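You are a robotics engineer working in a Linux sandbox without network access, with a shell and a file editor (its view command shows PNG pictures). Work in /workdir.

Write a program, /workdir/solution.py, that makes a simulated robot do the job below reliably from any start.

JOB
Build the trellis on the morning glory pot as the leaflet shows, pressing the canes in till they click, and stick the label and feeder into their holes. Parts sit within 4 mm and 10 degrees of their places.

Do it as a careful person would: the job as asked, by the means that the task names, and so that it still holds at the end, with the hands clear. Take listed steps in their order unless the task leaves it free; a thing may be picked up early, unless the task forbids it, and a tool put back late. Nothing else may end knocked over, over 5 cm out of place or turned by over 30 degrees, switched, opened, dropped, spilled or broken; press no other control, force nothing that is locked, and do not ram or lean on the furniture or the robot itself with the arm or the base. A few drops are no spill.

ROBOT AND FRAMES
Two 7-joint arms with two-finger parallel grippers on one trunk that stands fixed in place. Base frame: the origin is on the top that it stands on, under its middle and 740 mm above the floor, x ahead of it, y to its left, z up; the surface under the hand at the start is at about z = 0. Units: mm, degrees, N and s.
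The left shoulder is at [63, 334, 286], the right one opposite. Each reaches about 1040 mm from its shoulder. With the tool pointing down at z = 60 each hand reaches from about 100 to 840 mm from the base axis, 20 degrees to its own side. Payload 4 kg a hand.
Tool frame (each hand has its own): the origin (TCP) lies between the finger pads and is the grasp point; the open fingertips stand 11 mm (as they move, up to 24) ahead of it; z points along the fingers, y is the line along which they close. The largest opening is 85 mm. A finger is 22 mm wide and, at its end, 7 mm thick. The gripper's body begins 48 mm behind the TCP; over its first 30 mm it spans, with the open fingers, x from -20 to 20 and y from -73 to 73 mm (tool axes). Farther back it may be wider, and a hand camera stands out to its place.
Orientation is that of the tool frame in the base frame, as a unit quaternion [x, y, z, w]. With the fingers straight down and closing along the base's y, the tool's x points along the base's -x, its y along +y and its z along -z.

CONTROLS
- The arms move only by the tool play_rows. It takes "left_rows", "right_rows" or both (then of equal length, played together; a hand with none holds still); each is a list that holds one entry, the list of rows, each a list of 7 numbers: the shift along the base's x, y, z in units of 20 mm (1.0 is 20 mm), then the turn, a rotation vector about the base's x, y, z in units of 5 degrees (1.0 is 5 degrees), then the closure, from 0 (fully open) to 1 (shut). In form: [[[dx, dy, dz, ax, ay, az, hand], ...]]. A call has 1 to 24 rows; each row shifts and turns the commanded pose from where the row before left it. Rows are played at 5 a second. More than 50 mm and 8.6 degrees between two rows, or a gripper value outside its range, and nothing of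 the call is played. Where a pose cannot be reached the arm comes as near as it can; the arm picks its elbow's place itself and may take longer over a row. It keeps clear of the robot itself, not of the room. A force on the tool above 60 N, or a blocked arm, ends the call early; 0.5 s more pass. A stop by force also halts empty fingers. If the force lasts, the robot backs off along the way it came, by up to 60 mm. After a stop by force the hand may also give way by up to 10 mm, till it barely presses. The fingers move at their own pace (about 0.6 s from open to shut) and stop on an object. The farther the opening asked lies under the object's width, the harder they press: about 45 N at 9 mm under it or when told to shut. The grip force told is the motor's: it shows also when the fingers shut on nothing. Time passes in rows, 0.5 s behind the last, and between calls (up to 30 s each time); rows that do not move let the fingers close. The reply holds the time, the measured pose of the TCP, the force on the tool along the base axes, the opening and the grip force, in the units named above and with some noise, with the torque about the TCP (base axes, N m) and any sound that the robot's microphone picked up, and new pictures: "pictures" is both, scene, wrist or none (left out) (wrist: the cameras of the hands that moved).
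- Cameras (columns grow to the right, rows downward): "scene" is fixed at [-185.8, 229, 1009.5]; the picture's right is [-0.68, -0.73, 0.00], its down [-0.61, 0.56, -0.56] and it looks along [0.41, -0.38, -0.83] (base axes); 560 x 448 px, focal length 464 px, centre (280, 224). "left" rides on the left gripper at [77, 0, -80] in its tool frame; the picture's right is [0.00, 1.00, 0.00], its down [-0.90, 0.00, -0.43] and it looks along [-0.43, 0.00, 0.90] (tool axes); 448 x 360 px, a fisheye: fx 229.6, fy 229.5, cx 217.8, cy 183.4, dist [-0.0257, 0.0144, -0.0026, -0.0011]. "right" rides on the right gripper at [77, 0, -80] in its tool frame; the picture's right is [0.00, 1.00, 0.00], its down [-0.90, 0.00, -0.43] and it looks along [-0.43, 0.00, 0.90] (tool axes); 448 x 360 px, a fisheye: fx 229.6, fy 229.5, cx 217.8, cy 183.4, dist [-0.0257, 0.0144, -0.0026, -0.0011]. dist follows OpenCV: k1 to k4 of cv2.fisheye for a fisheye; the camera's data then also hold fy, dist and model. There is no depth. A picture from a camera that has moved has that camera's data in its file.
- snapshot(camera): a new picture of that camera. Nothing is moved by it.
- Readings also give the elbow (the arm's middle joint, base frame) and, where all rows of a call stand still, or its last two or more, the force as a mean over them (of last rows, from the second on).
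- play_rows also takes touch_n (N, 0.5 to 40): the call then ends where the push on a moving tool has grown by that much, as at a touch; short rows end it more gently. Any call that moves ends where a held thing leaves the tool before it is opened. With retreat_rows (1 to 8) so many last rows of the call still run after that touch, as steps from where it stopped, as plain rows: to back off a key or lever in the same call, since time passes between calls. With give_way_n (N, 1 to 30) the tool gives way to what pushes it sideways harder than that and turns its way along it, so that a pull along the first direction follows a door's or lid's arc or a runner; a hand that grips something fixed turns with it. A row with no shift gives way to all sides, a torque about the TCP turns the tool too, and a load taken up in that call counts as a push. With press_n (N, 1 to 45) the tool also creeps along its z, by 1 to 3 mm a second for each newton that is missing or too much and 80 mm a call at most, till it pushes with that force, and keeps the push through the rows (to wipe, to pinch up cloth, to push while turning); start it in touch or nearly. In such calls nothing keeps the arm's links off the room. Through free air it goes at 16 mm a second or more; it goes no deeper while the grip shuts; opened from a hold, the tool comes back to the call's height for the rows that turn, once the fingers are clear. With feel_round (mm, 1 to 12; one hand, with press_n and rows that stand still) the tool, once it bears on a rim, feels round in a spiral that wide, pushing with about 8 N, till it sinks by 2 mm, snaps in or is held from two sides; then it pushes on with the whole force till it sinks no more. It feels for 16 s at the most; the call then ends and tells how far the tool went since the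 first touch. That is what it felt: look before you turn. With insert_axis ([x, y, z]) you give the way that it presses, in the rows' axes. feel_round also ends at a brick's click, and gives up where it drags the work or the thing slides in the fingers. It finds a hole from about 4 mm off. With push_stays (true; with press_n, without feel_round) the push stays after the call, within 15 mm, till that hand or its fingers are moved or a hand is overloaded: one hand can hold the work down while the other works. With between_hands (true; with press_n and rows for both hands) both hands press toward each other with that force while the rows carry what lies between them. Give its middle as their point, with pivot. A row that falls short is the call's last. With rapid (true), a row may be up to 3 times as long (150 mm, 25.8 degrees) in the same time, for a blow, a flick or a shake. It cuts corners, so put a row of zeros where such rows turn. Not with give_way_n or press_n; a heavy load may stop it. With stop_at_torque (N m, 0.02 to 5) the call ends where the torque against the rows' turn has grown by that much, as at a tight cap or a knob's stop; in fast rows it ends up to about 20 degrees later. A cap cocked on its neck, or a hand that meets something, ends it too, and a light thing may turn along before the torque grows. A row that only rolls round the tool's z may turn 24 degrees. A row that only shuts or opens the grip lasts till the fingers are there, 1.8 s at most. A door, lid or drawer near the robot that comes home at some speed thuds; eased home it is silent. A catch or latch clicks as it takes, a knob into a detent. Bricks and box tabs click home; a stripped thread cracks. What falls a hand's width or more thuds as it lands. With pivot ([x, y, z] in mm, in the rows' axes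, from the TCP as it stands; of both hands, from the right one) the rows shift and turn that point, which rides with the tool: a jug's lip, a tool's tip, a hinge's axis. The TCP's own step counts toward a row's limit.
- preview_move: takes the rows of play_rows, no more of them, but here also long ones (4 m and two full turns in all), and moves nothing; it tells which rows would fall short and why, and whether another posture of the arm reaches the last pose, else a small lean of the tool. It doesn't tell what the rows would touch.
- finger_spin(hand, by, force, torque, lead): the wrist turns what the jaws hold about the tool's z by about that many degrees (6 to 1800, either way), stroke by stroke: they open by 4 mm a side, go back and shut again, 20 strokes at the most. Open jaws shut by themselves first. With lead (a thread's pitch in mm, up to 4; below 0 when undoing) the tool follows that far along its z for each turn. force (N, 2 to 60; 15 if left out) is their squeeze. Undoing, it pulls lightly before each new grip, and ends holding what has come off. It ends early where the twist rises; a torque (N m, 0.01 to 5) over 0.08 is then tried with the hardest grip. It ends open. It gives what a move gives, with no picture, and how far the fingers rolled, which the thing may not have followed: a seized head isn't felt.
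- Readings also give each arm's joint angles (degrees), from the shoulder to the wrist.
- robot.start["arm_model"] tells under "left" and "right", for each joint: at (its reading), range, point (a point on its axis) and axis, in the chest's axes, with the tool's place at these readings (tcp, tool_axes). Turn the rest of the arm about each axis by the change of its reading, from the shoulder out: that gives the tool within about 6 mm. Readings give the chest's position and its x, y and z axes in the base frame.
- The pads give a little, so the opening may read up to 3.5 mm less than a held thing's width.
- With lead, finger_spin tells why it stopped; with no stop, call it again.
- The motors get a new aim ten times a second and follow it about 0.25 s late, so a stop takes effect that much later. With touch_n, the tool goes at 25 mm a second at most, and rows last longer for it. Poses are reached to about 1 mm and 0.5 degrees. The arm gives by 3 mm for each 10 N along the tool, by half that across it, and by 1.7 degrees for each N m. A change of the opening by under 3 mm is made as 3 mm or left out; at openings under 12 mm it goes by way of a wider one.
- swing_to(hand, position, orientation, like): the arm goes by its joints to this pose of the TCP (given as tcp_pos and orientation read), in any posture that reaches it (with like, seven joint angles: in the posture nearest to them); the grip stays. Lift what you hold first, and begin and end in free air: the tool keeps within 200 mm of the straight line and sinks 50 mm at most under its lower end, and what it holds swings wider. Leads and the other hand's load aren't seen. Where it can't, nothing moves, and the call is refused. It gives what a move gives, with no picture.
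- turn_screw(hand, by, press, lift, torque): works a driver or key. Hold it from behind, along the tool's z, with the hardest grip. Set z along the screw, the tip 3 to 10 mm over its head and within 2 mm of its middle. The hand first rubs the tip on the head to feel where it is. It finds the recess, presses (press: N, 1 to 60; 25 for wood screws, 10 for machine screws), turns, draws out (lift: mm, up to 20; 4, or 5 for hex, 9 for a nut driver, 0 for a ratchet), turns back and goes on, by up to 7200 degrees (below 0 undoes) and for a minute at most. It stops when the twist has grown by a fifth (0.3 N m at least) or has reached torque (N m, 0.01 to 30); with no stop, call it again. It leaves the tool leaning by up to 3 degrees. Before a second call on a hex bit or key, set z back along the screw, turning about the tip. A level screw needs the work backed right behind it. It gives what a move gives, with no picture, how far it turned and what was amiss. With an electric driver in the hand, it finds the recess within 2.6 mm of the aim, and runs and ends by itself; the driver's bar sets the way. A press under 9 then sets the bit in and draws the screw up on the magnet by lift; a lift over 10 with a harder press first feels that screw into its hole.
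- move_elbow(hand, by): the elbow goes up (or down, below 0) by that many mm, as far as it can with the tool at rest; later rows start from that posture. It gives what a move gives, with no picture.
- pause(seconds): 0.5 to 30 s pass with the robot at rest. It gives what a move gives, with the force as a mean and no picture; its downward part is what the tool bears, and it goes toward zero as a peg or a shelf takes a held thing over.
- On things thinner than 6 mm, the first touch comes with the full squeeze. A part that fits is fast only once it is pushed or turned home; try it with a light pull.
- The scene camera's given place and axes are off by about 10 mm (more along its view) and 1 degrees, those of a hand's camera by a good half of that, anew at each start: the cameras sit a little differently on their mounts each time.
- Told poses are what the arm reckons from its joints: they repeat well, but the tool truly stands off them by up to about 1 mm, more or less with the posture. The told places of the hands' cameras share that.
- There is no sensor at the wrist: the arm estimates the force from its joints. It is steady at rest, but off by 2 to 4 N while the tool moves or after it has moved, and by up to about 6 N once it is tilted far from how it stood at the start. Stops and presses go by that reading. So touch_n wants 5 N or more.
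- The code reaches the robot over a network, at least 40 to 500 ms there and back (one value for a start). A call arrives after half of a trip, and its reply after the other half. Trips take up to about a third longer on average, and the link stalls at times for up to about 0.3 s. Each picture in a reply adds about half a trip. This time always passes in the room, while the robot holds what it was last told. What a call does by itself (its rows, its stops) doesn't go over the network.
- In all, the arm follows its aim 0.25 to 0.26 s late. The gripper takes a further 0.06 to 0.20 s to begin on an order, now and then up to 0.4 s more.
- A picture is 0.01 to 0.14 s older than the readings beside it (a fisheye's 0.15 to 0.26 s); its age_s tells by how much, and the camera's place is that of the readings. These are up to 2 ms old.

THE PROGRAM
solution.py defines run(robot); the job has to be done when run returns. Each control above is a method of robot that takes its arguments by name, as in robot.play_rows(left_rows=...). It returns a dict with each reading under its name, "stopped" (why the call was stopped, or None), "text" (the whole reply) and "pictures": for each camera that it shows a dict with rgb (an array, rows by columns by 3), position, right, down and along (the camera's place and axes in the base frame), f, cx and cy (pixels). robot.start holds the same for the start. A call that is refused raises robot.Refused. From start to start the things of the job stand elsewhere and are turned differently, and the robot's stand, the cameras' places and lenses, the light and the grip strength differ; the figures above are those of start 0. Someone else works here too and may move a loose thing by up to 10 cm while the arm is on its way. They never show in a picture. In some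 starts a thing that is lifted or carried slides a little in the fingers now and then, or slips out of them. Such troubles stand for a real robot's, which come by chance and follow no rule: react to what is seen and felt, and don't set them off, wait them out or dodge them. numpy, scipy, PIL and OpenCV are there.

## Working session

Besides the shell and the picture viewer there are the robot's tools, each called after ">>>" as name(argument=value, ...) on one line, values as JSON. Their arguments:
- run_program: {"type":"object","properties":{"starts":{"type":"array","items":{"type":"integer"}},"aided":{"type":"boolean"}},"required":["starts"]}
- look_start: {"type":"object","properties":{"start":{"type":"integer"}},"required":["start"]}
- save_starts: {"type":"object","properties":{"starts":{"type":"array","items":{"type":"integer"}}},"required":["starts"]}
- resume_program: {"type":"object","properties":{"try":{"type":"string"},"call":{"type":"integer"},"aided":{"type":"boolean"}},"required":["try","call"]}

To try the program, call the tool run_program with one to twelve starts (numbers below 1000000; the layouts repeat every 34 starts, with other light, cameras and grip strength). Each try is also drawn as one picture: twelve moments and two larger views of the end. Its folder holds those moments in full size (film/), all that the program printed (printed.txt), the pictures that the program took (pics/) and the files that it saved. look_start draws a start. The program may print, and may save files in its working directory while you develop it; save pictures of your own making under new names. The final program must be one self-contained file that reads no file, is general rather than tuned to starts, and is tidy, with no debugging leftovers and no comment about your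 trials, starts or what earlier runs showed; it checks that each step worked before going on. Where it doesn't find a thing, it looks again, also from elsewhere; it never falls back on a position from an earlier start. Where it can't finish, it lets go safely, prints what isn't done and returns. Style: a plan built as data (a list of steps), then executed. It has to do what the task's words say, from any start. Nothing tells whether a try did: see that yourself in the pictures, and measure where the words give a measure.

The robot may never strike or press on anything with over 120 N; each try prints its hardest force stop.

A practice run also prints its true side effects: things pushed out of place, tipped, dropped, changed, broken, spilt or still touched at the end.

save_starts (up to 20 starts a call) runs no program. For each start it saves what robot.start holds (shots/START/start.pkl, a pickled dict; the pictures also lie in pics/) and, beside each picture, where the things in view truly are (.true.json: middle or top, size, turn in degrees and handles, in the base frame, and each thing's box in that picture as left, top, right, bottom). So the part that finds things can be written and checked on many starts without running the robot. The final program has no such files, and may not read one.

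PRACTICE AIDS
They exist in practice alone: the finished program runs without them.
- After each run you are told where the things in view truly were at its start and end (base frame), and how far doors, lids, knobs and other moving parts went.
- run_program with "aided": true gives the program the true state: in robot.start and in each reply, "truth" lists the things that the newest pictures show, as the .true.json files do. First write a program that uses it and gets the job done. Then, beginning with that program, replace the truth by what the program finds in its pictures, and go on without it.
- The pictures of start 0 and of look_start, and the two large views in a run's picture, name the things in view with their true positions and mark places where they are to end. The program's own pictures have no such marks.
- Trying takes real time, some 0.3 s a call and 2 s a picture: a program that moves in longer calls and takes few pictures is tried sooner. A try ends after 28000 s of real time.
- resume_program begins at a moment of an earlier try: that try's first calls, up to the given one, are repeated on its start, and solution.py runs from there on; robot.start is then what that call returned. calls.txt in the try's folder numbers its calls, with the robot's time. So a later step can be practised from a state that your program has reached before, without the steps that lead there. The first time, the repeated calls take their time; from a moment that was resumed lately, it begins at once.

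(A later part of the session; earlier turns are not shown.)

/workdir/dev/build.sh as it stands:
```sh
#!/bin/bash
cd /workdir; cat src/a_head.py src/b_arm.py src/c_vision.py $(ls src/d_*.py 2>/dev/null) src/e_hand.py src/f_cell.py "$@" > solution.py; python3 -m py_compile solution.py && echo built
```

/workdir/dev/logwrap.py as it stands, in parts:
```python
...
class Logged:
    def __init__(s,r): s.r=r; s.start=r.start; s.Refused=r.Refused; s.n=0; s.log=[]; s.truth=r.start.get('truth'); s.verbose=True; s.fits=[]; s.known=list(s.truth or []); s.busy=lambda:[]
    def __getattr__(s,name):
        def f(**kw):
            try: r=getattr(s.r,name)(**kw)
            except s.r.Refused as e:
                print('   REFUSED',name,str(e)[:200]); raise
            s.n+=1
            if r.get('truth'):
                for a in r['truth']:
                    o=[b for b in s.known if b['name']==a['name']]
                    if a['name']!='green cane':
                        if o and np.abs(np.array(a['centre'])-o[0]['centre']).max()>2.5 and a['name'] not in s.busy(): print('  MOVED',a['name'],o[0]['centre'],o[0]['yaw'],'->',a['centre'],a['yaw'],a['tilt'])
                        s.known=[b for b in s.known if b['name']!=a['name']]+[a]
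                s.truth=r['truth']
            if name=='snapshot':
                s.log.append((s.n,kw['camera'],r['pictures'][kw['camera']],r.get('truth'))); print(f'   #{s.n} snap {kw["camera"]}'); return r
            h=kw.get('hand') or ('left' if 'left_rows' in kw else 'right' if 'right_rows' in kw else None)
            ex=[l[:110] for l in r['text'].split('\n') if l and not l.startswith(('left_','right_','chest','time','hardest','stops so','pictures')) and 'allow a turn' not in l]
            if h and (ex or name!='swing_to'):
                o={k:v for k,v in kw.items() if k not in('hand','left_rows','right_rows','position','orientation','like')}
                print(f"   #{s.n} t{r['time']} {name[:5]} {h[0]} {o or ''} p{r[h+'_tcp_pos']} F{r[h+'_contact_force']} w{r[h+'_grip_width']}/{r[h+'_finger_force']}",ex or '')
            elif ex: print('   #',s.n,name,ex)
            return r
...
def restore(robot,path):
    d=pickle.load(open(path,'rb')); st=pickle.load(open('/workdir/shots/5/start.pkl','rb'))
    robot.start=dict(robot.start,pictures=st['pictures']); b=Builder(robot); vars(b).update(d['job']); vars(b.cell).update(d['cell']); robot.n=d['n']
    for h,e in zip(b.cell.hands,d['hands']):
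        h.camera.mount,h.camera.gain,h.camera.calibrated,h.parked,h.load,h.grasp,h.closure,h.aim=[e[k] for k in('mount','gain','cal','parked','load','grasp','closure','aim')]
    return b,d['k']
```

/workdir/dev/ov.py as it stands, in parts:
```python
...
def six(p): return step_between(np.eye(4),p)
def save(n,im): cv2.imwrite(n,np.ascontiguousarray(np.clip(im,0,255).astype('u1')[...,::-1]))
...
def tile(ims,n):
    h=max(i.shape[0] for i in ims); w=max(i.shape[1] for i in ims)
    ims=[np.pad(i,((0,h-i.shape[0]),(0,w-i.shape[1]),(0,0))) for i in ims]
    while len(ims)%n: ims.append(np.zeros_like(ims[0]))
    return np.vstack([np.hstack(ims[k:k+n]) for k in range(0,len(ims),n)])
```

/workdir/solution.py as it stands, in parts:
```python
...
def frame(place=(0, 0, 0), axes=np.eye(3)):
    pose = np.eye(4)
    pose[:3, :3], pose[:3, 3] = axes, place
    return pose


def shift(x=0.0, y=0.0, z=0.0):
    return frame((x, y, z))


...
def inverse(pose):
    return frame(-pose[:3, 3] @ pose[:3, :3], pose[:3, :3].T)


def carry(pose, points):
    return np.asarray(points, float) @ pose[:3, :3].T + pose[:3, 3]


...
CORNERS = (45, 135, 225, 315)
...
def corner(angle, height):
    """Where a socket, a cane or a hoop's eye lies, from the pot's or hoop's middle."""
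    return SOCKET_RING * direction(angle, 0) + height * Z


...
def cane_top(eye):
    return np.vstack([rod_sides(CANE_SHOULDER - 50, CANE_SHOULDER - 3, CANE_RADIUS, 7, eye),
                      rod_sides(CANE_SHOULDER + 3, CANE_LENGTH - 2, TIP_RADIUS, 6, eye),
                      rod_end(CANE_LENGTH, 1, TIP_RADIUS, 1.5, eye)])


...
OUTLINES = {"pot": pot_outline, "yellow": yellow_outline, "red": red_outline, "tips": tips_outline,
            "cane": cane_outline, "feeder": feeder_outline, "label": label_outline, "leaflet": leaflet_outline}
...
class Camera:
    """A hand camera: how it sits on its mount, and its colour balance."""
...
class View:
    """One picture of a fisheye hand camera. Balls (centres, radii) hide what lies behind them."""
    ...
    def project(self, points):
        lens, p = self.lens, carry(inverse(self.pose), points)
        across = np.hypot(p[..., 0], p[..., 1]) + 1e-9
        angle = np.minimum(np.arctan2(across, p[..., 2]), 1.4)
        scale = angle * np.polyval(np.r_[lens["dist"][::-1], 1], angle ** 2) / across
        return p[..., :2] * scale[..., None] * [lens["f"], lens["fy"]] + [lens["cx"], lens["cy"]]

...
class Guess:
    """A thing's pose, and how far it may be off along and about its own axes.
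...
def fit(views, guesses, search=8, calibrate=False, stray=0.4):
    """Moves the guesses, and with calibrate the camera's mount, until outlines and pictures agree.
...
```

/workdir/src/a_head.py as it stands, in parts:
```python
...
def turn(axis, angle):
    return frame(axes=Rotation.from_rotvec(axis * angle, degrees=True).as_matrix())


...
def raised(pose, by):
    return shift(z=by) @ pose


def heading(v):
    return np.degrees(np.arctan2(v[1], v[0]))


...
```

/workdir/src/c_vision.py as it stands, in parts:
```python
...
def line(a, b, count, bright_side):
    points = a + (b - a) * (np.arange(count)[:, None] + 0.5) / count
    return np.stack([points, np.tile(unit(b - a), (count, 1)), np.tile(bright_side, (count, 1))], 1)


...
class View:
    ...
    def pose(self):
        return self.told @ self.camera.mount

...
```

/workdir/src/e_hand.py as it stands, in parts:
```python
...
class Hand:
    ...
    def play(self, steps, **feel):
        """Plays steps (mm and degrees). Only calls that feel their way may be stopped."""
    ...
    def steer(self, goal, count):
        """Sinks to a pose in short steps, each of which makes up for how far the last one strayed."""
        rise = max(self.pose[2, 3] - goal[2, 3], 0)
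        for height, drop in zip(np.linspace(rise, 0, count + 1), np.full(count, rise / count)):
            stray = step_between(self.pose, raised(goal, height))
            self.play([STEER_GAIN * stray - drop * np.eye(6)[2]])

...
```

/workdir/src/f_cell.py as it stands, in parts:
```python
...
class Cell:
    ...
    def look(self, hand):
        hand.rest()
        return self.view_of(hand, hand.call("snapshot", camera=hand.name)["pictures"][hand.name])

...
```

```bash
cd /workdir; export OMP_NUM_THREADS=1; cat > dev/tips.py <<'EOF'
exec(open('dev/ov.py').read())
import solution as S
S.OUTLINES['top']=lambda eye:[('green',cane_top(eye))]
def load(run):
    d=pickle.load(open(f'runs/{run}/log.pkl','rb')); P={n:p for n,c,p,T in d['log']}
    def views(fi):
        V=[]
        for k,m,*_ in d['fits'][fi][2]:
            cam=Camera(); cam.mount=m; v=View(P[k],cam,(np.array([[0,0,-999.]]),np.array([1.]))); v.no=k; V.append(v)
        return V
    return d,views
EOF
dev/build.sh src/g_job.py; python3 - <<'EOF'
exec(open('dev/tips.py').read())
for run in ('012_start9','012_start6','012_start5','008_start5'):
    d,views=load(run)
    idx=[i for i,f in enumerate(d['fits']) if f[3][0][0]=='tips']; fi=idx[0]; V=views(fi); pot=d['fits'][fi][3][0][2]; hoop=d['fits'][fi][3][1][2]
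    print(run,fi,[v.no for v in V])
    for a in CORNERS:
        g,=fit(V,[Guess('top',pot@frame(corner(a,85))@shift(z=0),(2,2,1,0,0,0))],2,stray=0.01)
        print('  ',a,g.votes,six(inverse(pot@frame(corner(a,85)))@g.pose)[:3])
d,views=load('012_start9'); ims=[]
for fi in (175,176,178):
    hoop=d['fits'][fi][3][0][2]
    for v in views(fi):
        for a in CORNERS:
            c=v.project(carry(hoop,[corner(a,6)]))[0].astype(int).clip(0,(447,359)); h=22; im=np.pad(v.rgb,((h,h),(h,h),(0,0)))
            ims.append(cv2.resize(im[c[1]:c[1]+2*h,c[0]:c[0]+2*h],(176,176),interpolation=cv2.INTER_LANCZOS4))
save('v/a.png',tile(ims,8))
EOF
grep -n "MOVED\|: the\|heard\|REFUSED" runs/012_start[569]/printed.txt | cut -c1-220 | grep -v snap | head -30
```

```text
built
012_start9 139 [439, 443, 445]
   45 85 [ 0.57 -0.09 -0.78]
   135 84 [-0.37  0.16 -0.5 ]
   225 57 [-0.29  0.02  0.25]
   315 69 [ 0.   -0.46 -0.59]
012_start6 102 [384, 389, 391]
   45 60 [ 0.12 -1.6   1.2 ]
   135 59 [-1.15  1.7   0.31]
   225 55 [-0.4   2.64  0.01]
   315 76 [-1.08  0.22  1.3 ]
012_start5 102 [368, 373, 375]
   45 71 [-0.17  0.63  0.96]
   135 64 [-1.4  -0.29 -0.8 ]
   225 63 [0.21 0.76 0.07]
   315 76 [ 0.21  0.58 -0.1 ]
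008_start5 102 [349, 355, 357]
   45 71 [-0.17  0.68  0.19]
   135 73 [-0.32  0.09 -0.09]
   225 62 [-0.18  0.92  0.3 ]
   315 76 [ 0.26  0.58 -0.21]
runs/012_start5/printed.txt:127:   #225 t480.0 play_ l {'touch_n': 8.0} p[467.0, 173.7, 283.6] F[0.1, 1.8, 5.4] w10.3/46.0 ['stopped in row 8 (left hand): the force on the tool changed by as much as was asked; the comman
runs/012_start5/printed.txt:158:   #279 t582.5 play_ r {'touch_n': 8.0} p[343.3, 7.0, 288.8] F[-1.0, 2.6, -0.6] w10.3/46.1 ['stopped in row 8 (right hand): the force on the tool changed by as much as was asked; the comma
runs/012_start5/printed.txt:192:   #331 t681.9 play_ l {'touch_n': 8.0} p[339.7, 173.6, 279.7] F[0.4, 3.2, 6.1] w10.8/45.7 ['stopped in row 8 (left hand): the force on the tool changed by as much as was asked; the comman
runs/012_start5/printed.txt:246:slide the yellow hoop down to the collars: the yellow hoop hangs on a cane
runs/012_start5/printed.txt:247:  MOVED plant label [360.0, 108.0, 115.0] -90.0 -> [362.0, 82.0, 117.0] -88.0 4
runs/012_start5/printed.txt:248:  MOVED plant feeder [379.0, 53.0, 126.0] -166.0 -> [384.0, 27.0, 132.0] -164.0 4
runs/012_start5/printed.txt:249:  MOVED morning glory pot [403.0, 89.0, 106.0] -89.0 -> [405.0, 62.0, 109.0] -88.0 3
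runs/012_start5/printed.txt:251:   #412 t821.2 play_ r {'touch_n': 8.0} p[393.7, -3.8, 430.9] F[1.2, -2.3, -3.5] w9.9/45.1 ['stopped in row 4 (right hand): the force on the tool changed by as much as was asked; the comma
runs/012_start5/printed.txt:252:slide the yellow hoop down to the collars: the yellow touches too early
runs/012_start5/printed.txt:254:  MOVED plant label [364.0, 83.0, 118.0] -89.0 -> [363.0, 87.0, 118.0] -90.0 6
runs/012_start5/printed.txt:255:  MOVED plant feeder [384.0, 29.0, 132.0] -165.0 -> [381.0, 32.0, 133.0] -167.0 6
runs/012_start5/printed.txt:257:slide the yellow hoop down to the collars: the yellow touches too early
runs/012_start5/printed.txt:258:  MOVED plant label [363.0, 87.0, 118.0] -90.0 -> [356.0, 94.0, 115.0] -101.0 1
runs/012_start5/printed.txt:259:  MOVED plant feeder [381.0, 32.0, 133.0] -167.0 -> [361.0, 39.0, 126.0] -179.0 4
runs/012_start5/printed.txt:260:  MOVED morning glory pot [403.0, 65.0, 110.0] -90.0 -> [393.0, 67.0, 106.0] -101.0 0
runs/012_start5/printed.txt:269:slide the yellow hoop down to the collars: the yellow or the pot has shifted
runs/012_start5/printed.txt:278:slide the yellow hoop down to the collars: the yellow can't be made out in the hand
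runs/012_start5/printed.txt:287:slide the yellow hoop down to the collars: the yellow can't be made out in the hand
runs/012_start6/printed.txt:95:   #183 t379.6 play_ r {'touch_n': 8.0} p[466.6, -296.1, 279.8] F[-3.0, -0.9, -0.3] w10.8/53.0 ['stopped in row 8 (right hand): the force on the tool changed by as much as was asked; the co
runs/012_start6/printed.txt:162:   #294 t578.5 play_ r {'touch_n': 8.0} p[338.1, -296.4, 280.8] F[-2.1, -1.0, 0.0] w10.4/52.6 ['stopped in row 8 (right hand): the force on the tool changed by as much as was asked; the co
runs/012_start6/printed.txt:195:   #347 t673.2 play_ l {'touch_n': 8.0} p[338.8, -129.4, 282.4] F[-0.7, -1.2, 3.9] w10.8/52.2 ['stopped in row 8 (left hand): the force on the tool changed by as much as was asked; the com
runs/012_start6/printed.txt:251:slide the yellow hoop down to the collars: the yellow hoop hangs on a cane
runs/012_start6/printed.txt:253:slide the yellow hoop down to the collars: the right hand has no free way
runs/012_start6/printed.txt:254:slide the yellow hoop down to the collars: the right hand has no free way
runs/012_start6/printed.txt:255:slide the yellow hoop down to the collars: the right hand has no free way
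runs/012_start6/printed.txt:256:slide the yellow hoop down to the collars: the right hand has no free way
runs/012_start6/printed.txt:257:slide the yellow hoop down to the collars: the right hand has no free way
runs/012_start9/printed.txt:38:   #98 t221.7 play_ r {'touch_n': 8.0} p[362.9, -384.3, 191.1] F[-0.9, 1.7, 0.6] w3.3/53.7 ['stopped in row 3 (right hand): the force on the tool changed by as much as was asked; the comman
runs/012_start9/printed.txt:39:stick the label into its slot: the label doesn't go in
runs/012_start9/printed.txt:52:   #129 t279.6 play_ r {'touch_n': 8.0} p[362.8, -384.2, 161.2] F[-2.4, 0.1, 1.4] w3.3/53.2 ['stopped in row 8 (right hand): the force on the tool changed by as much as was asked; the comma
```

View /workdir/v/a.png

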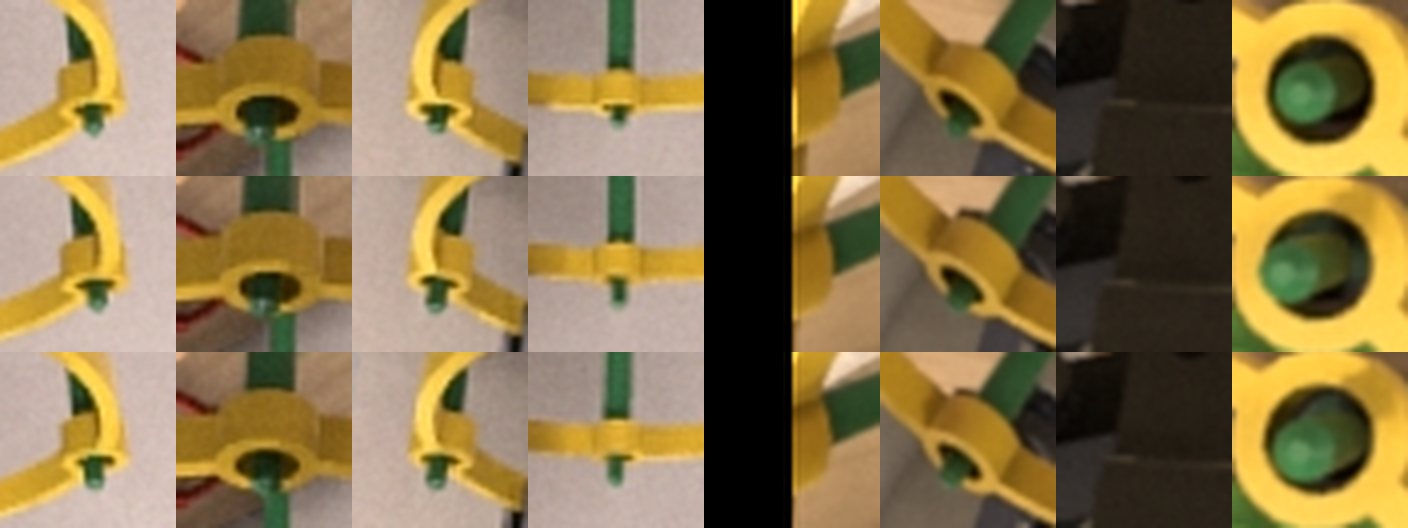

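```bash
cd /workdir; cat > dev/x0.py <<'EOF'
OUTLINES['top']=lambda eye:[('green',cane_top(eye))]
def setup(robot,path):
    global ROB
    ROB=robot=Logged(robot); robot.quiet=True
    b,k=restore(robot,path)
    for h in b.cell.hands: h.aim=h.pose; h.closure=1.0 if h.width<20 else 0.0; h.parked=False
    return b
class Probe:
    def __init__(s,b,hand,kind,pot,hoop):
        s.b,s.hand,s.kind=b,hand,kind; s.pot=pot; s.hoop=hoop; s.grasp=None; s.k=0
    def __call__(s,tag,pic=False):
        c=s.b.cell; V=[c.look(h) for h in c.hands]; h=s.hand
        if s.grasp is not None: s.hoop=h.pose@inverse(s.grasp)
        t,g=_fit(V,[Guess('tips',s.pot,(3,3,0.5,0,0,1.5)),Guess(s.kind,s.hoop,(4,4,8,3,3,2))],5,stray=0.7)
        s.pot=t.pose; s.hoop=g.pose; s.grasp=inverse(g.pose)@h.pose; out=[]
        for a in CORNERS:
            u,=_fit(V,[Guess('top',s.pot@frame(corner(a,85)),(1.5,1.5,0.3,0,0,0))],1,stray=0.01)
            out.append(np.r_[(carry(g.pose,corner(a,0))-carry(u.pose,257*Z))[:2],carry(g.pose,corner(a,0))[2]-342])
        T={a['name'][-3:]:(a['centre'],a['yaw'],a['tilt']) for a in ROB.truth if a['name'] in('morning glory pot',s.kind+' hoop')}
        print(tag,'F',h.force,'hoop',six(g.pose)[:3].round(1),round(heading(g.pose[:2,0]),2),'tips',six(t.pose)[:2].round(1),round(heading(t.pose[:2,0]),2),'eyes',' '.join(str(o.round(1)) for o in out),'ct',[a['tilt'] for a in ROB.truth if 'cane' in a['name'] and a['centre'][2]>100],T.get('pot'))
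        return np.array(out)
def mv(h,*six_,**k): return h.play([np.array(six_+(0,)*(6-len(six_)),float)],**k)
EOF
python3 - <<'EOF'
p='dev/logwrap.py'; s=open(p).read()
s=s.replace("s.verbose=True;","s.quiet=False;").replace("; print(f'   #{s.n} snap {kw[\"camera\"]}'); return r","; s.quiet or print(f'   #{s.n} snap {kw[\"camera\"]}'); return r").replace("if h and (ex or name!='swing_to'):","if h and (ex or name!='swing_to' and not s.quiet):")
open(p,'w').write(s)
EOF
cat > dev/x1.py <<'EOF'
def run(robot):
    b=setup(robot,'/workdir/runs/012_start9/state7.pkl'); L,R=b.cell.hands
    P=Probe(b,R,'yellow',b.cell.things['pot'],shift(405.3,-409.8,345)@turn(Z,-0.7))
    P('start'); P('again')
    for d in (2,1,1,1,1): mv(R,d,0,0); P(f'x+{d}')
    mv(R,-6,0,0); P('back')
    for d in (2,1,1,1,1): mv(R,-d,0,0); P(f'x-{d}')
    mv(R,6,0,0); P('back'); ROB.save()
EOF
dev/build.sh src/g_job.py dev/logwrap.py dev/x0.py dev/x1.py
```

```text
built
```

>>> resume_program(try="012_start9", call=454, aided=true)

```text
start 9: the program ran to its end; ended at 973 s after 68 calls; force stops 0; side effects: mg low is still touched; picture: runs/013_start9/film.png
truly, at the start (base frame, mm): yellow hoop middle [146.0, -654.0, 6.0], turned -46.0 degrees; red hoop middle [584.0, -800.0, 6.0], turned 26.0 degrees; plant label middle [483.0, -557.0, 51.0], turned -77.0 degrees; plant feeder middle [497.0, -617.0, 62.0], turned -77.0 degrees; green cane middle [151.0, -176.0, 17.0], turned -172.0 degrees; green cane middle [193.0, -171.0, 17.0], turned 8.0 degrees; green cane middle [237.0, -165.0, 17.0], turned 8.0 degrees; green cane middle [280.0, -159.0, 17.0], turned 8.0 degrees; morning glory pot middle [405.0, -410.0, 106.0], turned -90.0 degrees; label block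 middle [490.0, -586.0, 18.0], turned -77.0 degrees; trellis leaflet middle [600.0, -79.0, 133.0], turned -85.0 degrees
truly, at the end (base frame, mm): yellow hoop middle [405.0, -410.0, 349.0], turned -91.0 degrees; red hoop middle [584.0, -800.0, 6.0], turned 26.0 degrees; plant label middle [363.0, -391.0, 115.0], turned -92.0 degrees; plant feeder middle [378.0, -449.0, 126.0], turned -8.0 degrees; green cane middle [339.0, -343.0, 223.0], turned -105.0 degrees; green cane middle [469.0, -479.0, 223.0], turned 70.0 degrees; green cane middle [337.0, -476.0, 223.0], turned 72.0 degrees; green cane middle [472.0, -346.0, 223.0], turned -61.0 degrees; morning glory pot middle [404.0, -411.0, 106.0], turned -91.0 degrees; label block middle [490.0, -586.0, 18.0], turned -77.0 degrees
3  0.6] ct [0, 0, 0, 0] ([405.0, -410.0, 106.0], -90.0, 0)
x+1 F [-2.6 -0.8  0. ] hoop [ 407.8 -410.5  342.3] -0.66 tips [ 404.8 -410.3] -0.32 eyes [ 3.1 -0.6 -0.3] [ 3.7 -0.3  0. ] [ 3.8 -0.5  1. ] [ 2.2 -0.3  0.7] ct [0, 0, 0, 0] ([405.0, -410.0, 106.0], -90.0, 0)
x+1 F [-3.4 -1.2 -0.3] hoop [ 408.1 -409.9  342. ] -0.46 tips [ 404.8 -410.3] -0.35 eyes [ 3.3 -0.3 -0.6] [ 3.6  0.2 -0.2] [ 4.6 -0.7  0.6] [2.6 0.8 0.3] ct [0, 0, 0, 0] ([405.0, -410.0, 106.0], -90.0, 0)
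x+1 F [-3.6 -1.1  0. ] hoop [ 408.4 -410.4  342.3] -0.29 tips [ 404.8 -410.2] -0.29 eyes [ 3.4 -0.7 -0.3] [ 3.6 -0.5  0.1] [ 5.  -1.6  1. ] [3.  0.3 0.6] ct [0, 0, 0, 0] ([405.0, -410.0, 106.0], -90.0, 0)
x+1 F [-4.2 -0.4  0.3] hoop [ 408.9 -410.5  342.3] -0.09 tips [ 405.3 -410.5] -0.16 eyes [ 3.3 -0.5 -0.3] [ 3.5 -0.1  0.2] [ 5.1 -0.8  0.9] [3.1 0.5 0.3] ct [0, 0, 0, 0] ([405.0, -410.0, 106.0], -90.0, 0)
  MOVED yellow hoop [409.0, -410.0, 349.0] -90.0 -> [405.0, -410.0, 348.0] -90.0 0
back F [ 0.   0.1 -2.1] hoop [ 405.  -410.2  341.8] -0.49 tips [ 404.8 -410.6] -0.17 eyes [ 0.4 -0.4 -0.9] [ 0.8  0.5 -0.5] [ 0.3 -0.   0.5] [-0.6  0.3  0.1] ct [0, 0, 0, 0] ([405.0, -410.0, 106.0], -90.0, 0)
x-2 F [ 0.2  0.3 -1.9] hoop [ 402.5 -410.8  342.2] -0.62 tips [ 404.7 -410.4] -0.16 eyes [-2.1 -1.4 -0.4] [-1.4 -0.  -0.2] [-2.1 -0.4  0.8] [-3.1 -0.5  0.6] ct [0, 0, 0, 0] ([405.0, -410.0, 106.0], -90.0, 0)
x-1 F [ 0.7  0.1 -2. ] hoop [ 402.  -410.1  341.9] -0.64 tips [ 404.6 -410.3] -0.15 eyes [-2.6 -0.6 -0.7] [-1.9  0.8 -0.4] [-2.4 -0.3  0.5] [-3.6  0.2  0.3] ct [0, 0, 0, 0] ([405.0, -410.0, 106.0], -90.0, 0)
x-1 F [ 3.   0.4 -1.8] hoop [ 401.2 -410.2  342.6] -0.79 tips [ 404.3 -410.6] -0.56 eyes [-3.3 -0.4  0. ] [-2.5  0.4  0.1] [-3.1  0.3  1.2] [-3.7  0.4  1.1] ct [0, 0, 0, 0] ([405.0, -411.0, 106.0], -90.0, 0)
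x-1 F [ 2.2  0.6 -2.1] hoop [ 400.6 -410.3  342.8] -1.09 tips [ 403.8 -410.7] -0.97 eyes [-3.7  0.1  0.1] [-2.8  0.4  0.3] [-2.7  0.2  1.4] [-3.7  0.7  1.2] ct [0, 0, 0, 0] ([405.0, -411.0, 106.0], -91.0, 0)
x-1 F [ 3.1  0.2 -2. ] hoop [ 400.5 -410.6  342.5] -1.32 tips [ 403.6 -411.1] -1.25 eyes [-3.7  0.3 -0. ] [-3.   0.5  0. ] [-2.7  0.1  1.1] [-3.7  0.7  1. ] ct [0, 0, 0, 0] ([404.0, -411.0, 106.0], -91.0, 0)
  MOVED yellow hoop [401.0, -410.0, 349.0] -91.0 -> [406.0, -410.0, 348.0] -91.0 0
back F [-2.5 -0.3 -0.9] hoop [ 405.  -410.3  342.4] -0.91 tips [ 403.9 -411.2] -1.22 eyes [ 0.5  1.2 -0.2] [0.3 1.1 0.1] [ 2.1 -0.2  0.9] [1.2 1.7 0.6] ct [0, 0, 0, 0] ([404.0, -411.0, 106.0], -91.0, 0)
```

```bash
cd /workdir; head -4 runs/013_start9/printed.txt | cut -c1-220; sed -i 's/^        self.busy.*//; s/robot.quiet=True/robot.quiet=True; robot.busy=lambda:["yellow hoop","red hoop"]/' dev/x0.py; cat > dev/x1.py <<'EOF'
def run(robot):
    b=setup(robot,'/workdir/runs/012_start9/state7.pkl'); L,R=b.cell.hands
    P=Probe(b,R,'yellow',b.cell.things['pot'],shift(405.3,-409.8,348)@turn(Z,-0.7))
    P('start'); base=R.pose
    for dx,dy in ((0,0),(-0.7,0),(0.7,0),(0,0.7),(0,-0.7),(-0.7,0.7),(0,0)):
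        g=shift(dx,dy,0)@base
        R.line(raised(g,8)); R.steer(g,4); P(f'at {dx},{dy}')
        for k in range(3):
            mv(R,0,0,-1.5); e=P('   down')
        R.line(raised(R.aim,5),2)
    ROB.save()
EOF
dev/build.sh src/g_job.py dev/logwrap.py dev/x0.py dev/x1.py
```

```text
start F [-2.9 -0.4  1. ] hoop [ 404.9 -409.9  342.5] -0.71 tips [ 404.7 -410.2] -0.25 eyes [ 0.4 -0.4 -0.2] [1.  0.6 0.2] [ 0.7 -0.7  1.1] [-0.7  0.1  0.8] ct [0, 0, 0, 0] ([405.0, -410.0, 106.0], -90.0, 0)
again F [-2.9 -0.4  1.1] hoop [ 404.9 -409.9  342.4] -0.71 tips [ 404.8 -410.3] -0.23 eyes [ 0.4 -0.6 -0.3] [0.8 0.6 0.1] [ 0.4 -0.2  1.1] [-0.8  0.2  0.7] ct [0, 0, 0, 0] ([405.0, -410.0, 106.0], -90.0, 0)
x+2 F [-1.8 -0.3  0.2] hoop [ 406.6 -410.3  342.3] -0.7 tips [ 404.8 -410.2] -0.27 eyes [ 2.  -0.8 -0.3] [ 2.6 -0.   0. ] [ 2.1 -0.3  0.9] [ 0.9 -0.3  0.6] ct [0, 0, 0, 0] ([405.0, -410.0, 106.0], -90.0, 0)
x+1 F [-2.6 -0.8  0. ] hoop [ 407.8 -410.5  342.3] -0.66 tips [ 404.8 -410.3] -0.32 eyes [ 3.1 -0.6 -0.3] [ 3.7 -0.3  0. ] [ 3.8 -0.5  1. ] [ 2.2 -0.3  0.7] ct [0, 0, 0, 0] ([405.0, -410.0, 106.0], -90.0, 0)
built
```

>>> resume_program(try="012_start9", call=454, aided=true)

```text
start 9: the program ran to its end; ended at 1063 s after 179 calls; force stops 0; side effects: mg low is still touched; picture: runs/014_start9/film.png
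truly, at the start (base frame, mm): yellow hoop middle [146.0, -654.0, 6.0], turned -46.0 degrees; red hoop middle [584.0, -800.0, 6.0], turned 26.0 degrees; plant label middle [483.0, -557.0, 51.0], turned -77.0 degrees; plant feeder middle [497.0, -617.0, 62.0], turned -77.0 degrees; green cane middle [151.0, -176.0, 17.0], turned -172.0 degrees; green cane middle [193.0, -171.0, 17.0], turned 8.0 degrees; green cane middle [237.0, -165.0, 17.0], turned 8.0 degrees; green cane middle [280.0, -159.0, 17.0], turned 8.0 degrees; morning glory pot middle [405.0, -410.0, 106.0], turned -90.0 degrees; label block middle [490.0, -586.0, 18.0], turned -77.0 degrees; trellis leaflet middle [600.0, -79.0, 133.0], turned -85.0 degrees
truly, at the end (base frame, mm): yellow hoop middle [405.0, -410.0, 352.0], turned -90.0 degrees; red hoop middle [584.0, -800.0, 6.0], turned 26.0 degrees; plant label middle [363.0, -389.0, 115.0], turned -93.0 degrees; plant feeder middle [377.0, -448.0, 126.0], turned -9.0 degrees; green cane middle [340.0, -342.0, 223.0], turned -88.0 degrees; green cane middle [468.0, -479.0, 223.0], turned 70.0 degrees; green cane middle [335.0, -475.0, 223.0], turned 70.0 degrees; green cane middle [473.0, -347.0, 223.0], turned -62.0 degrees; morning glory pot middle [404.0, -411.0, 106.0], turned -92.0 degrees; label block middle [490.0, -586.0, 18.0], turned -77.0 degrees
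 F [-0.4 -3.6  2.9] hoop [ 404.7 -410.4  343.6] -0.55 tips [ 403.7 -411.3] -1.78 eyes [-1.1  2.8  2.7] [-0.6 -0.3  0.6] [ 3.8 -1.2  0.4] [1.9 2.6 2.5] ct [0, 0, 0, 0] ([404.0, -412.0, 106.0], -92.0, 0)
   down F [-0.9 -2.1  2.2] hoop [ 404.5 -410.3  343.5] -0.6 tips [ 403.5 -411.6] -1.72 eyes [-0.9  2.7  3.6] [-0.8  0.3  1.5] [ 3.1 -1.  -0.6] [1.8 2.9 1.6] ct [0, 0, 0, 0] ([404.0, -412.0, 106.0], -92.0, 0)
   down F [-0.7 -2.7  1.2] hoop [ 404.7 -410.2  343. ] -0.73 tips [ 403.5 -411.3] -1.84 eyes [-0.6  2.8  3.5] [-0.3  0.1  2.2] [ 3.4 -0.6 -1.4] [ 2.   2.8 -0.2] ct [0, 0, 0, 0] ([404.0, -412.0, 106.0], -92.0, 0)
   down F [-1.4 -1.8  3.3] hoop [ 405.2 -410.   342.6] -0.96 tips [ 403.4 -411.3] -1.89 eyes [0.1 2.8 3.2] [0.1 1.  2.4] [ 4.  -0.1 -2.1] [ 2.2  2.9 -1.2] ct [0, 0, 0, 0] ([404.0, -412.0, 106.0], -92.0, 0)
at -0.7,0.7 F [-2.7 -5.3  3.6] hoop [ 404.7 -409.1  345.8] -0.6 tips [ 403.4 -409.7] -2.13 eyes [-1.2  2.5  8.7] [-0.6 -1.   1.8] [ 4.  -1.4 -1.1] [2.5 2.8 5.7] ct [0, 0, 0, 0] ([404.0, -411.0, 106.0], -92.0, 0)
   down F [-2.7 -5.8  6. ] hoop [ 404.4 -409.6  345.7] -0.66 tips [ 403.2 -410.3] -2.08 eyes [-1.2  2.6  8.8] [-0.7 -0.7  2. ] [ 3.9 -1.3 -1.4] [2.1 2.8 5.5] ct [0, 0, 0, 0] ([404.0, -411.0, 106.0], -92.0, 0)
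   down F [-3.  -6.2  9. ] hoop [ 404.3 -409.8  345.3] -0.67 tips [ 403.3 -410.5] -2.07 eyes [-1.2  2.5  8.3] [-0.9 -0.9  2. ] [ 3.8 -1.5 -1.7] [2.  2.9 4.6] ct [0, 0, 0, 0] ([404.0, -411.0, 106.0], -92.0, 0)
   down F [-3.1 -5.6  9.9] hoop [ 404.2 -409.7  344.7] -0.7 tips [ 403.2 -410.4] -2.03 eyes [-1.2  2.5  7.2] [-0.9 -0.6  2.5] [ 4.1 -1.2 -1.9] [2.  2.8 2.9] ct [0, 0, 0, 0] ([404.0, -411.0, 106.0], -92.0, 0)
at 0,0 F [-2.7 -4.9  5.6] hoop [ 404.6 -410.   345.5] -0.43 tips [ 403.4 -410.5] -2.1 eyes [-1.2  2.4  7.9] [-0.9 -1.4  2.4] [ 4.2 -1.9 -0.8] [2.3 2.8 4.7] ct [0, 0, 0, 0] ([404.0, -411.0, 106.0], -92.0, 0)
   down F [-4.4 -5.6  7.1] hoop [ 404.7 -410.   345.4] -0.53 tips [ 403.6 -410.4] -2.01 eyes [-1.   2.5  8.6] [-0.9 -1.2  2.5] [ 4.1 -2.  -1.7] [2.2 2.8 4.3] ct [0, 0, 0, 0] ([404.0, -411.0, 106.0], -92.0, 0)
   down F [-4.1 -5.7  8.7] hoop [ 404.7 -410.   345.4] -0.52 tips [ 403.6 -410.5] -2.04 eyes [-1.3  2.5  8.6] [-0.9 -1.1  2.6] [ 4.4 -2.1 -1.8] [2.2 2.9 4.2] ct [0, 0, 0, 0] ([404.0, -411.0, 106.0], -92.0, 0)
   down F [-4.  -5.6 10.8] hoop [ 404.7 -410.1  345.2] -0.54 tips [ 403.5 -410.5] -2.09 eyes [-1.2  2.4  8.2] [-0.7 -1.3  2.6] [ 4.3 -1.9 -1.8] [2.4 2.8 3.9] ct [0, 0, 0, 0] ([404.0, -411.0, 106.0], -92.0, 0)
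```

```bash
cd /workdir; cat runs/014_start9/printed.txt | sed 's/ct \[.*//' | cut -c1-200
```

```text
start F [-2.9 -0.4  1. ] hoop [ 404.9 -410.   342.5] -0.71 tips [ 404.7 -410.2] -0.3 eyes [ 0.3 -0.5 -0.1] [0.8 0.7 0.3] [ 0.8 -0.8  1.2] [-0.8  0.3  0.8] 
at 0,0 F [-1.2 -1.  -0.4] hoop [ 405.  -410.1  342.4] -0.71 tips [ 404.9 -410.3] -0.25 eyes [ 0.2 -0.6 -0.3] [0.8 0.5 0.1] [ 0.3 -0.   1. ] [-0.9  0.2  0.6] 
   down F [-1.4 -1.7  0.5] hoop [ 404.8 -410.   341.2] -0.71 tips [ 404.5 -410.3] -0.31 eyes [ 0.3 -0.5 -1.5] [ 1.   0.6 -1.1] [ 0.2  0.2 -0.1] [-0.5  0.3 -0.5] 
   down F [-1.1 -1.   2.4] hoop [ 404.9 -410.1  340.1] -0.74 tips [ 404.5 -410.1] -0.31 eyes [ 0.5 -0.7 -2.5] [ 1.1  0.3 -2. ] [ 0.3  0.  -1.3] [-0.6  0.1 -1.7] 
   down F [-1.1 -1.   5.2] hoop [ 405.  -410.1  339.8] -0.67 tips [ 404.6 -410.1] -0.31 eyes [ 0.5 -0.7 -2.6] [ 0.8  0.5 -2.2] [ 0.7 -0.7 -1.7] [-0.3 -0.  -2.2] 
  MOVED plant label [364.0, -390.0, 115.0] -91.0 -> [364.0, -393.0, 115.0] -91.0 1
  MOVED plant feeder [380.0, -448.0, 126.0] -7.0 -> [379.0, -451.0, 127.0] -7.0 3
  MOVED morning glory pot [405.0, -410.0, 106.0] -90.0 -> [405.0, -413.0, 106.0] -90.0 1
  MOVED plant label [363.0, -394.0, 115.0] -91.0 -> [363.0, -391.0, 115.0] -92.0 2
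at -0.7,0 F [-1.7 -5.4  2. ] hoop [ 404.3 -410.8  341.8] -0.66 tips [ 403.2 -411.8] -1.51 eyes [-0.1  2.1 -2.3] [ 0.4 -0.2 -1.7] [ 3.1 -0.4  2. ] [1.7 2.6 1.3] 
   down F [-0.7 -4.8  1.3] hoop [ 404.  -410.6  341.4] -0.71 tips [ 403.  -411.8] -1.57 eyes [-0.2  2.3 -2.2] [-0.3  0.5 -1.6] [ 2.9 -0.2  1. ] [1.7 2.6 0.4] 
   down F [-1.6 -4.3  2.1] hoop [ 404.2 -410.7  340.6] -0.69 tips [ 403. -412.] -1.65 eyes [-0.3  2.5 -2.1] [-0.4  0.5 -1.4] [ 3.2 -0.1 -0.7] [ 1.8  2.8 -1.3] 
   down F [-0.8 -4.6  2.4] hoop [ 404.  -410.6  340.3] -0.71 tips [ 403. -412.] -1.7 eyes [-0.7  2.7 -2.2] [-0.4  0.5 -1.6] [ 3.  -0.1 -1.3] [ 1.7  2.8 -1.9] 
at 0.7,0 F [-3.2 -3.3  1.9] hoop [ 405.2 -410.2  341.8] -0.36 tips [ 403.9 -411.1] -1.46 eyes [-0.5  2.6 -0.6] [ 0.  -0.4 -2.1] [ 3.2 -1.1  0.2] [2.3 2.4 1.8] 
   down F [-3.9 -4.8  2. ] hoop [ 405.4 -409.8  341.6] -0.51 tips [ 403.9 -411.1] -1.38 eyes [0.2 2.4 0.4] [ 0.2  0.6 -1.1] [ 3.3  0.9 -1.2] [2.  2.6 0.3] 
   down F [-3.8 -5.1  2.6] hoop [ 405.4 -409.6  341.5] -0.5 tips [ 404.  -411.1] -1.3 eyes [0.1 2.5 0.4] [ 0.1  0.8 -0.8] [ 3.5 -0.2 -1.3] [ 1.9  2.7 -0.1] 
   down F [-4.2 -5.8  4.8] hoop [ 405.3 -410.2  341.4] -0.49 tips [ 403.9 -411.6] -1.32 eyes [-0.   2.4  0.4] [ 0.4  0.4 -0.9] [ 3.6 -0.3 -1.6] [ 1.9  2.9 -0.3] 
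at 0,0.7 F [-2.4 -3.7  0.8] hoop [ 405.1 -409.4  343.6] -0.55 tips [ 403.9 -410.3] -1.75 eyes [-0.8  2.6  3.9] [-0.4  0.1 -0.7] [ 3.  -0.9 -0.7] [2.2 2.5 3.9] 
   down F [-2.9 -3.7  2.2] hoop [ 404.8 -408.8  343.6] -0.56 tips [ 403.9 -409.8] -1.67 eyes [-0.9  2.7  4.3] [-0.6  0.3 -0.3] [ 2.6 -0.6 -1. ] [1.9 2.8 3.5] 
   down F [-3.  -2.9  3.4] hoop [ 404.7 -409.4  343.5] -0.54 tips [ 403.7 -410.5] -1.66 eyes [-0.9  2.9  4.5] [-0.3 -0.   0.2] [ 3.  -1.  -1.4] [2.  2.7 2.8] 
   down F [-3.1 -3.8  5.9] hoop [ 404.3 -409.5  343.5] -0.49 tips [ 403.5 -410.8] -1.62 eyes [-1.1  2.9  4.6] [-0.7  0.3  1. ] [ 2.8 -0.7 -1.6] [1.9 3.  2.1] 
at 0,-0.7 F [-0.4 -3.6  2.9] hoop [ 404.7 -410.4  343.6] -0.55 tips [ 403.7 -411.3] -1.78 eyes [-1.1  2.8  2.7] [-0.6 -0.3  0.6] [ 3.8 -1.2  0.4] [1.9 2.6 2.5] 
   down F [-0.9 -2.1  2.2] hoop [ 404.5 -410.3  343.5] -0.6 tips [ 403.5 -411.6] -1.72 eyes [-0.9  2.7  3.6] [-0.8  0.3  1.5] [ 3.1 -1.  -0.6] [1.8 2.9 1.6] 
   down F [-0.7 -2.7  1.2] hoop [ 404.7 -410.2  343. ] -0.73 tips [ 403.5 -411.3] -1.84 eyes [-0.6  2.8  3.5] [-0.3  0.1  2.2] [ 3.4 -0.6 -1.4] [ 2.   2.8 -0.2] 
   down F [-1.4 -1.8  3.3] hoop [ 405.2 -410.   342.6] -0.96 tips [ 403.4 -411.3] -1.89 eyes [0.1 2.8 3.2] [0.1 1.  2.4] [ 4.  -0.1 -2.1] [ 2.2  2.9 -1.2] 
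at -0.7,0.7 F [-2.7 -5.3  3.6] hoop [ 404.7 -409.1  345.8] -0.6 tips [ 403.4 -409.7] -2.13 eyes [-1.2  2.5  8.7] [-0.6 -1.   1.8] [ 4.  -1.4 -1.1] [2.5 2.8 5.7] 
   down F [-2.7 -5.8  6. ] hoop [ 404.4 -409.6  345.7] -0.66 tips [ 403.2 -410.3] -2.08 eyes [-1.2  2.6  8.8] [-0.7 -0.7  2. ] [ 3.9 -1.3 -1.4] [2.1 2.8 5.5] 
   down F [-3.  -6.2  9. ] hoop [ 404.3 -409.8  345.3] -0.67 tips [ 403.3 -410.5] -2.07 eyes [-1.2  2.5  8.3] [-0.9 -0.9  2. ] [ 3.8 -1.5 -1.7] [2.  2.9 4.6] 
   down F [-3.1 -5.6  9.9] hoop [ 404.2 -409.7  344.7] -0.7 tips [ 403.2 -410.4] -2.03 eyes [-1.2  2.5  7.2] [-0.9 -0.6  2.5] [ 4.1 -1.2 -1.9] [2.  2.8 2.9] 
at 0,0 F [-2.7 -4.9  5.6] hoop [ 404.6 -410.   345.5] -0.43 tips [ 403.4 -410.5] -2.1 eyes [-1.2  2.4  7.9] [-0.9 -1.4  2.4] [ 4.2 -1.9 -0.8] [2.3 2.8 4.7] 
   down F [-4.4 -5.6  7.1] hoop [ 404.7 -410.   345.4] -0.53 tips [ 403.6 -410.4] -2.01 eyes [-1.   2.5  8.6] [-0.9 -1.2  2.5] [ 4.1 -2.  -1.7] [2.2 2.8 4.3] 
   down F [-4.1 -5.7  8.7] hoop [ 404.7 -410.   345.4] -0.52 tips [ 403.6 -410.5] -2.04 eyes [-1.3  2.5  8.6] [-0.9 -1.1  2.6] [ 4.4 -2.1 -1.8] [2.2 2.9 4.2] 
   down F [-4.  -5.6 10.8] hoop [ 404.7 -410.1  345.2] -0.54 tips [ 403.5 -410.5] -2.09 eyes [-1.2  2.4  8.2] [-0.7 -1.3  2.6] [ 4.3 -1.9 -1.8] [2.4 2.8 3.9] 
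```

View /workdir/runs/014_start9/film.png

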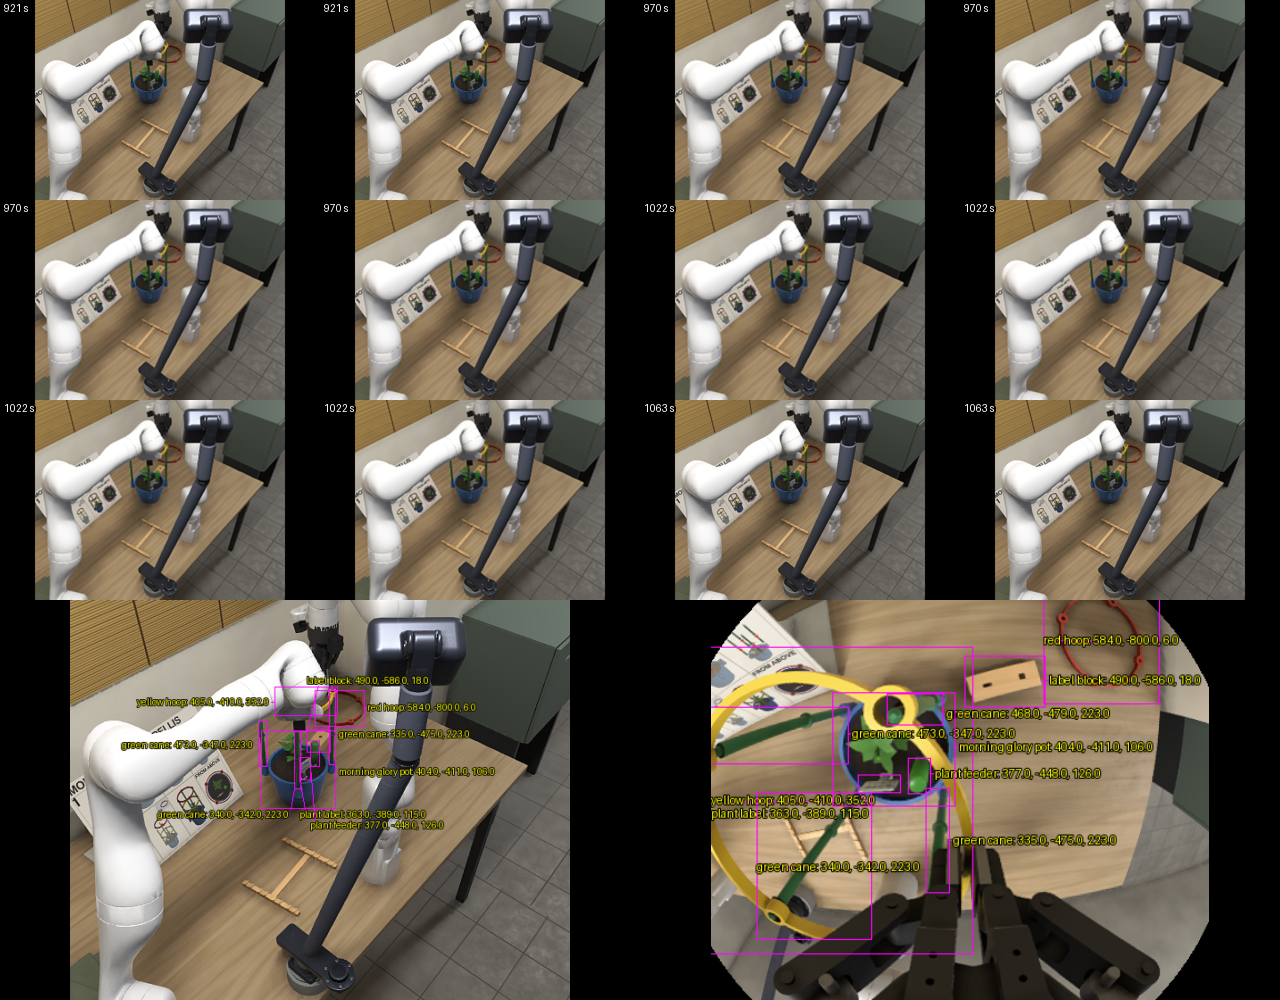

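```bash
cd /workdir; sed -n '228,250p' runs/012_start5/printed.txt | cut -c1-190; cat runs/014_start9/printed.txt | grep -o "ct \[[^]]*\]" | uniq -c
```

```text
  steered error [ 0.51  0.52 -0.03  0.09 -0.09  0.01] aim [-0.11  0.28  0.37 -0.1   0.14  0.16]
   #385 t780.7 play_ r  p[392.9, -1.9, 362.7] F[-0.1, 2.2, 2.9] w7.3/46.0 
   #386 t781.6 play_ r  p[392.9, -1.9, 362.6] F[0.0, 2.2, 3.0] w7.3/46.3 
   #388 snap left
   #390 snap right
  fit103 eyes [-3.2  -1.4  -1.32 -3.13] after wiggle 0 yellow sup 0.80 v171 moved [ 0.11 -0.12  0.63 -0.13  0.46  0.07] at [405.12  90.69 344.38] err [ 0.12 -0.31 -0.62] yaw -89.9/-90.0 tilt
   #391 t789.9 play_ r  p[392.7, -2.0, 361.8] F[0.4, 1.6, 0.1] w7.3/45.5 
   #393 snap left
   #395 snap right
  fit104 eyes [-3.98 -1.32 -1.12 -3.78] after wiggle 1.2 yellow sup 0.81 v173 moved [-0.01  0.02  1.25 -0.06  0.94 -0.03] at [404.64  90.67 344.09] err [ 0.64 -0.33  0.09] yaw -89.8/-90.0 ti
   #396 t798.2 play_ r  p[392.8, -1.8, 361.8] F[-1.8, 0.7, -0.1] w7.3/45.4 
   #398 snap left
   #400 snap right
  fit105 eyes [-4.37 -1.66 -1.17 -3.88] after wiggle 2.0 yellow sup 0.81 v173 moved [ 0.04 -0.21  1.58 -0.17  1.31  0.14] at [404.14  90.7  343.87] err [ 0.14 -0.3  -0.13] yaw -89.5/-89.0 ti
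   #401 t806.6 play_ r  p[392.4, -2.8, 361.7] F[-2.3, -1.1, 2.8] w7.3/45.0 
   #403 snap left
   #405 snap right
  fit106 eyes [-4.19 -1.63 -0.99 -3.55] after wiggle 2.8 yellow sup 0.81 v176 moved [ 0.03 -0.47  2.05 -0.23  1.35  0.17] at [403.41  89.72 344.05] err [ 0.41 -0.28  0.05] yaw -89.2/-89.0 ti
slide the yellow hoop down to the collars: the yellow hoop hangs on a cane
  MOVED plant label [360.0, 108.0, 115.0] -90.0 -> [362.0, 82.0, 117.0] -88.0 4
  MOVED plant feeder [379.0, 53.0, 126.0] -166.0 -> [384.0, 27.0, 132.0] -164.0 4
  MOVED morning glory pot [403.0, 89.0, 106.0] -89.0 -> [405.0, 62.0, 109.0] -88.0 3
   #408 t814.4 play_ r  p[392.6, -3.0, 432.4] F[1.1, 1.3, -13.4] w9.9/45.8 
     29 ct [0, 0, 0, 0]
```

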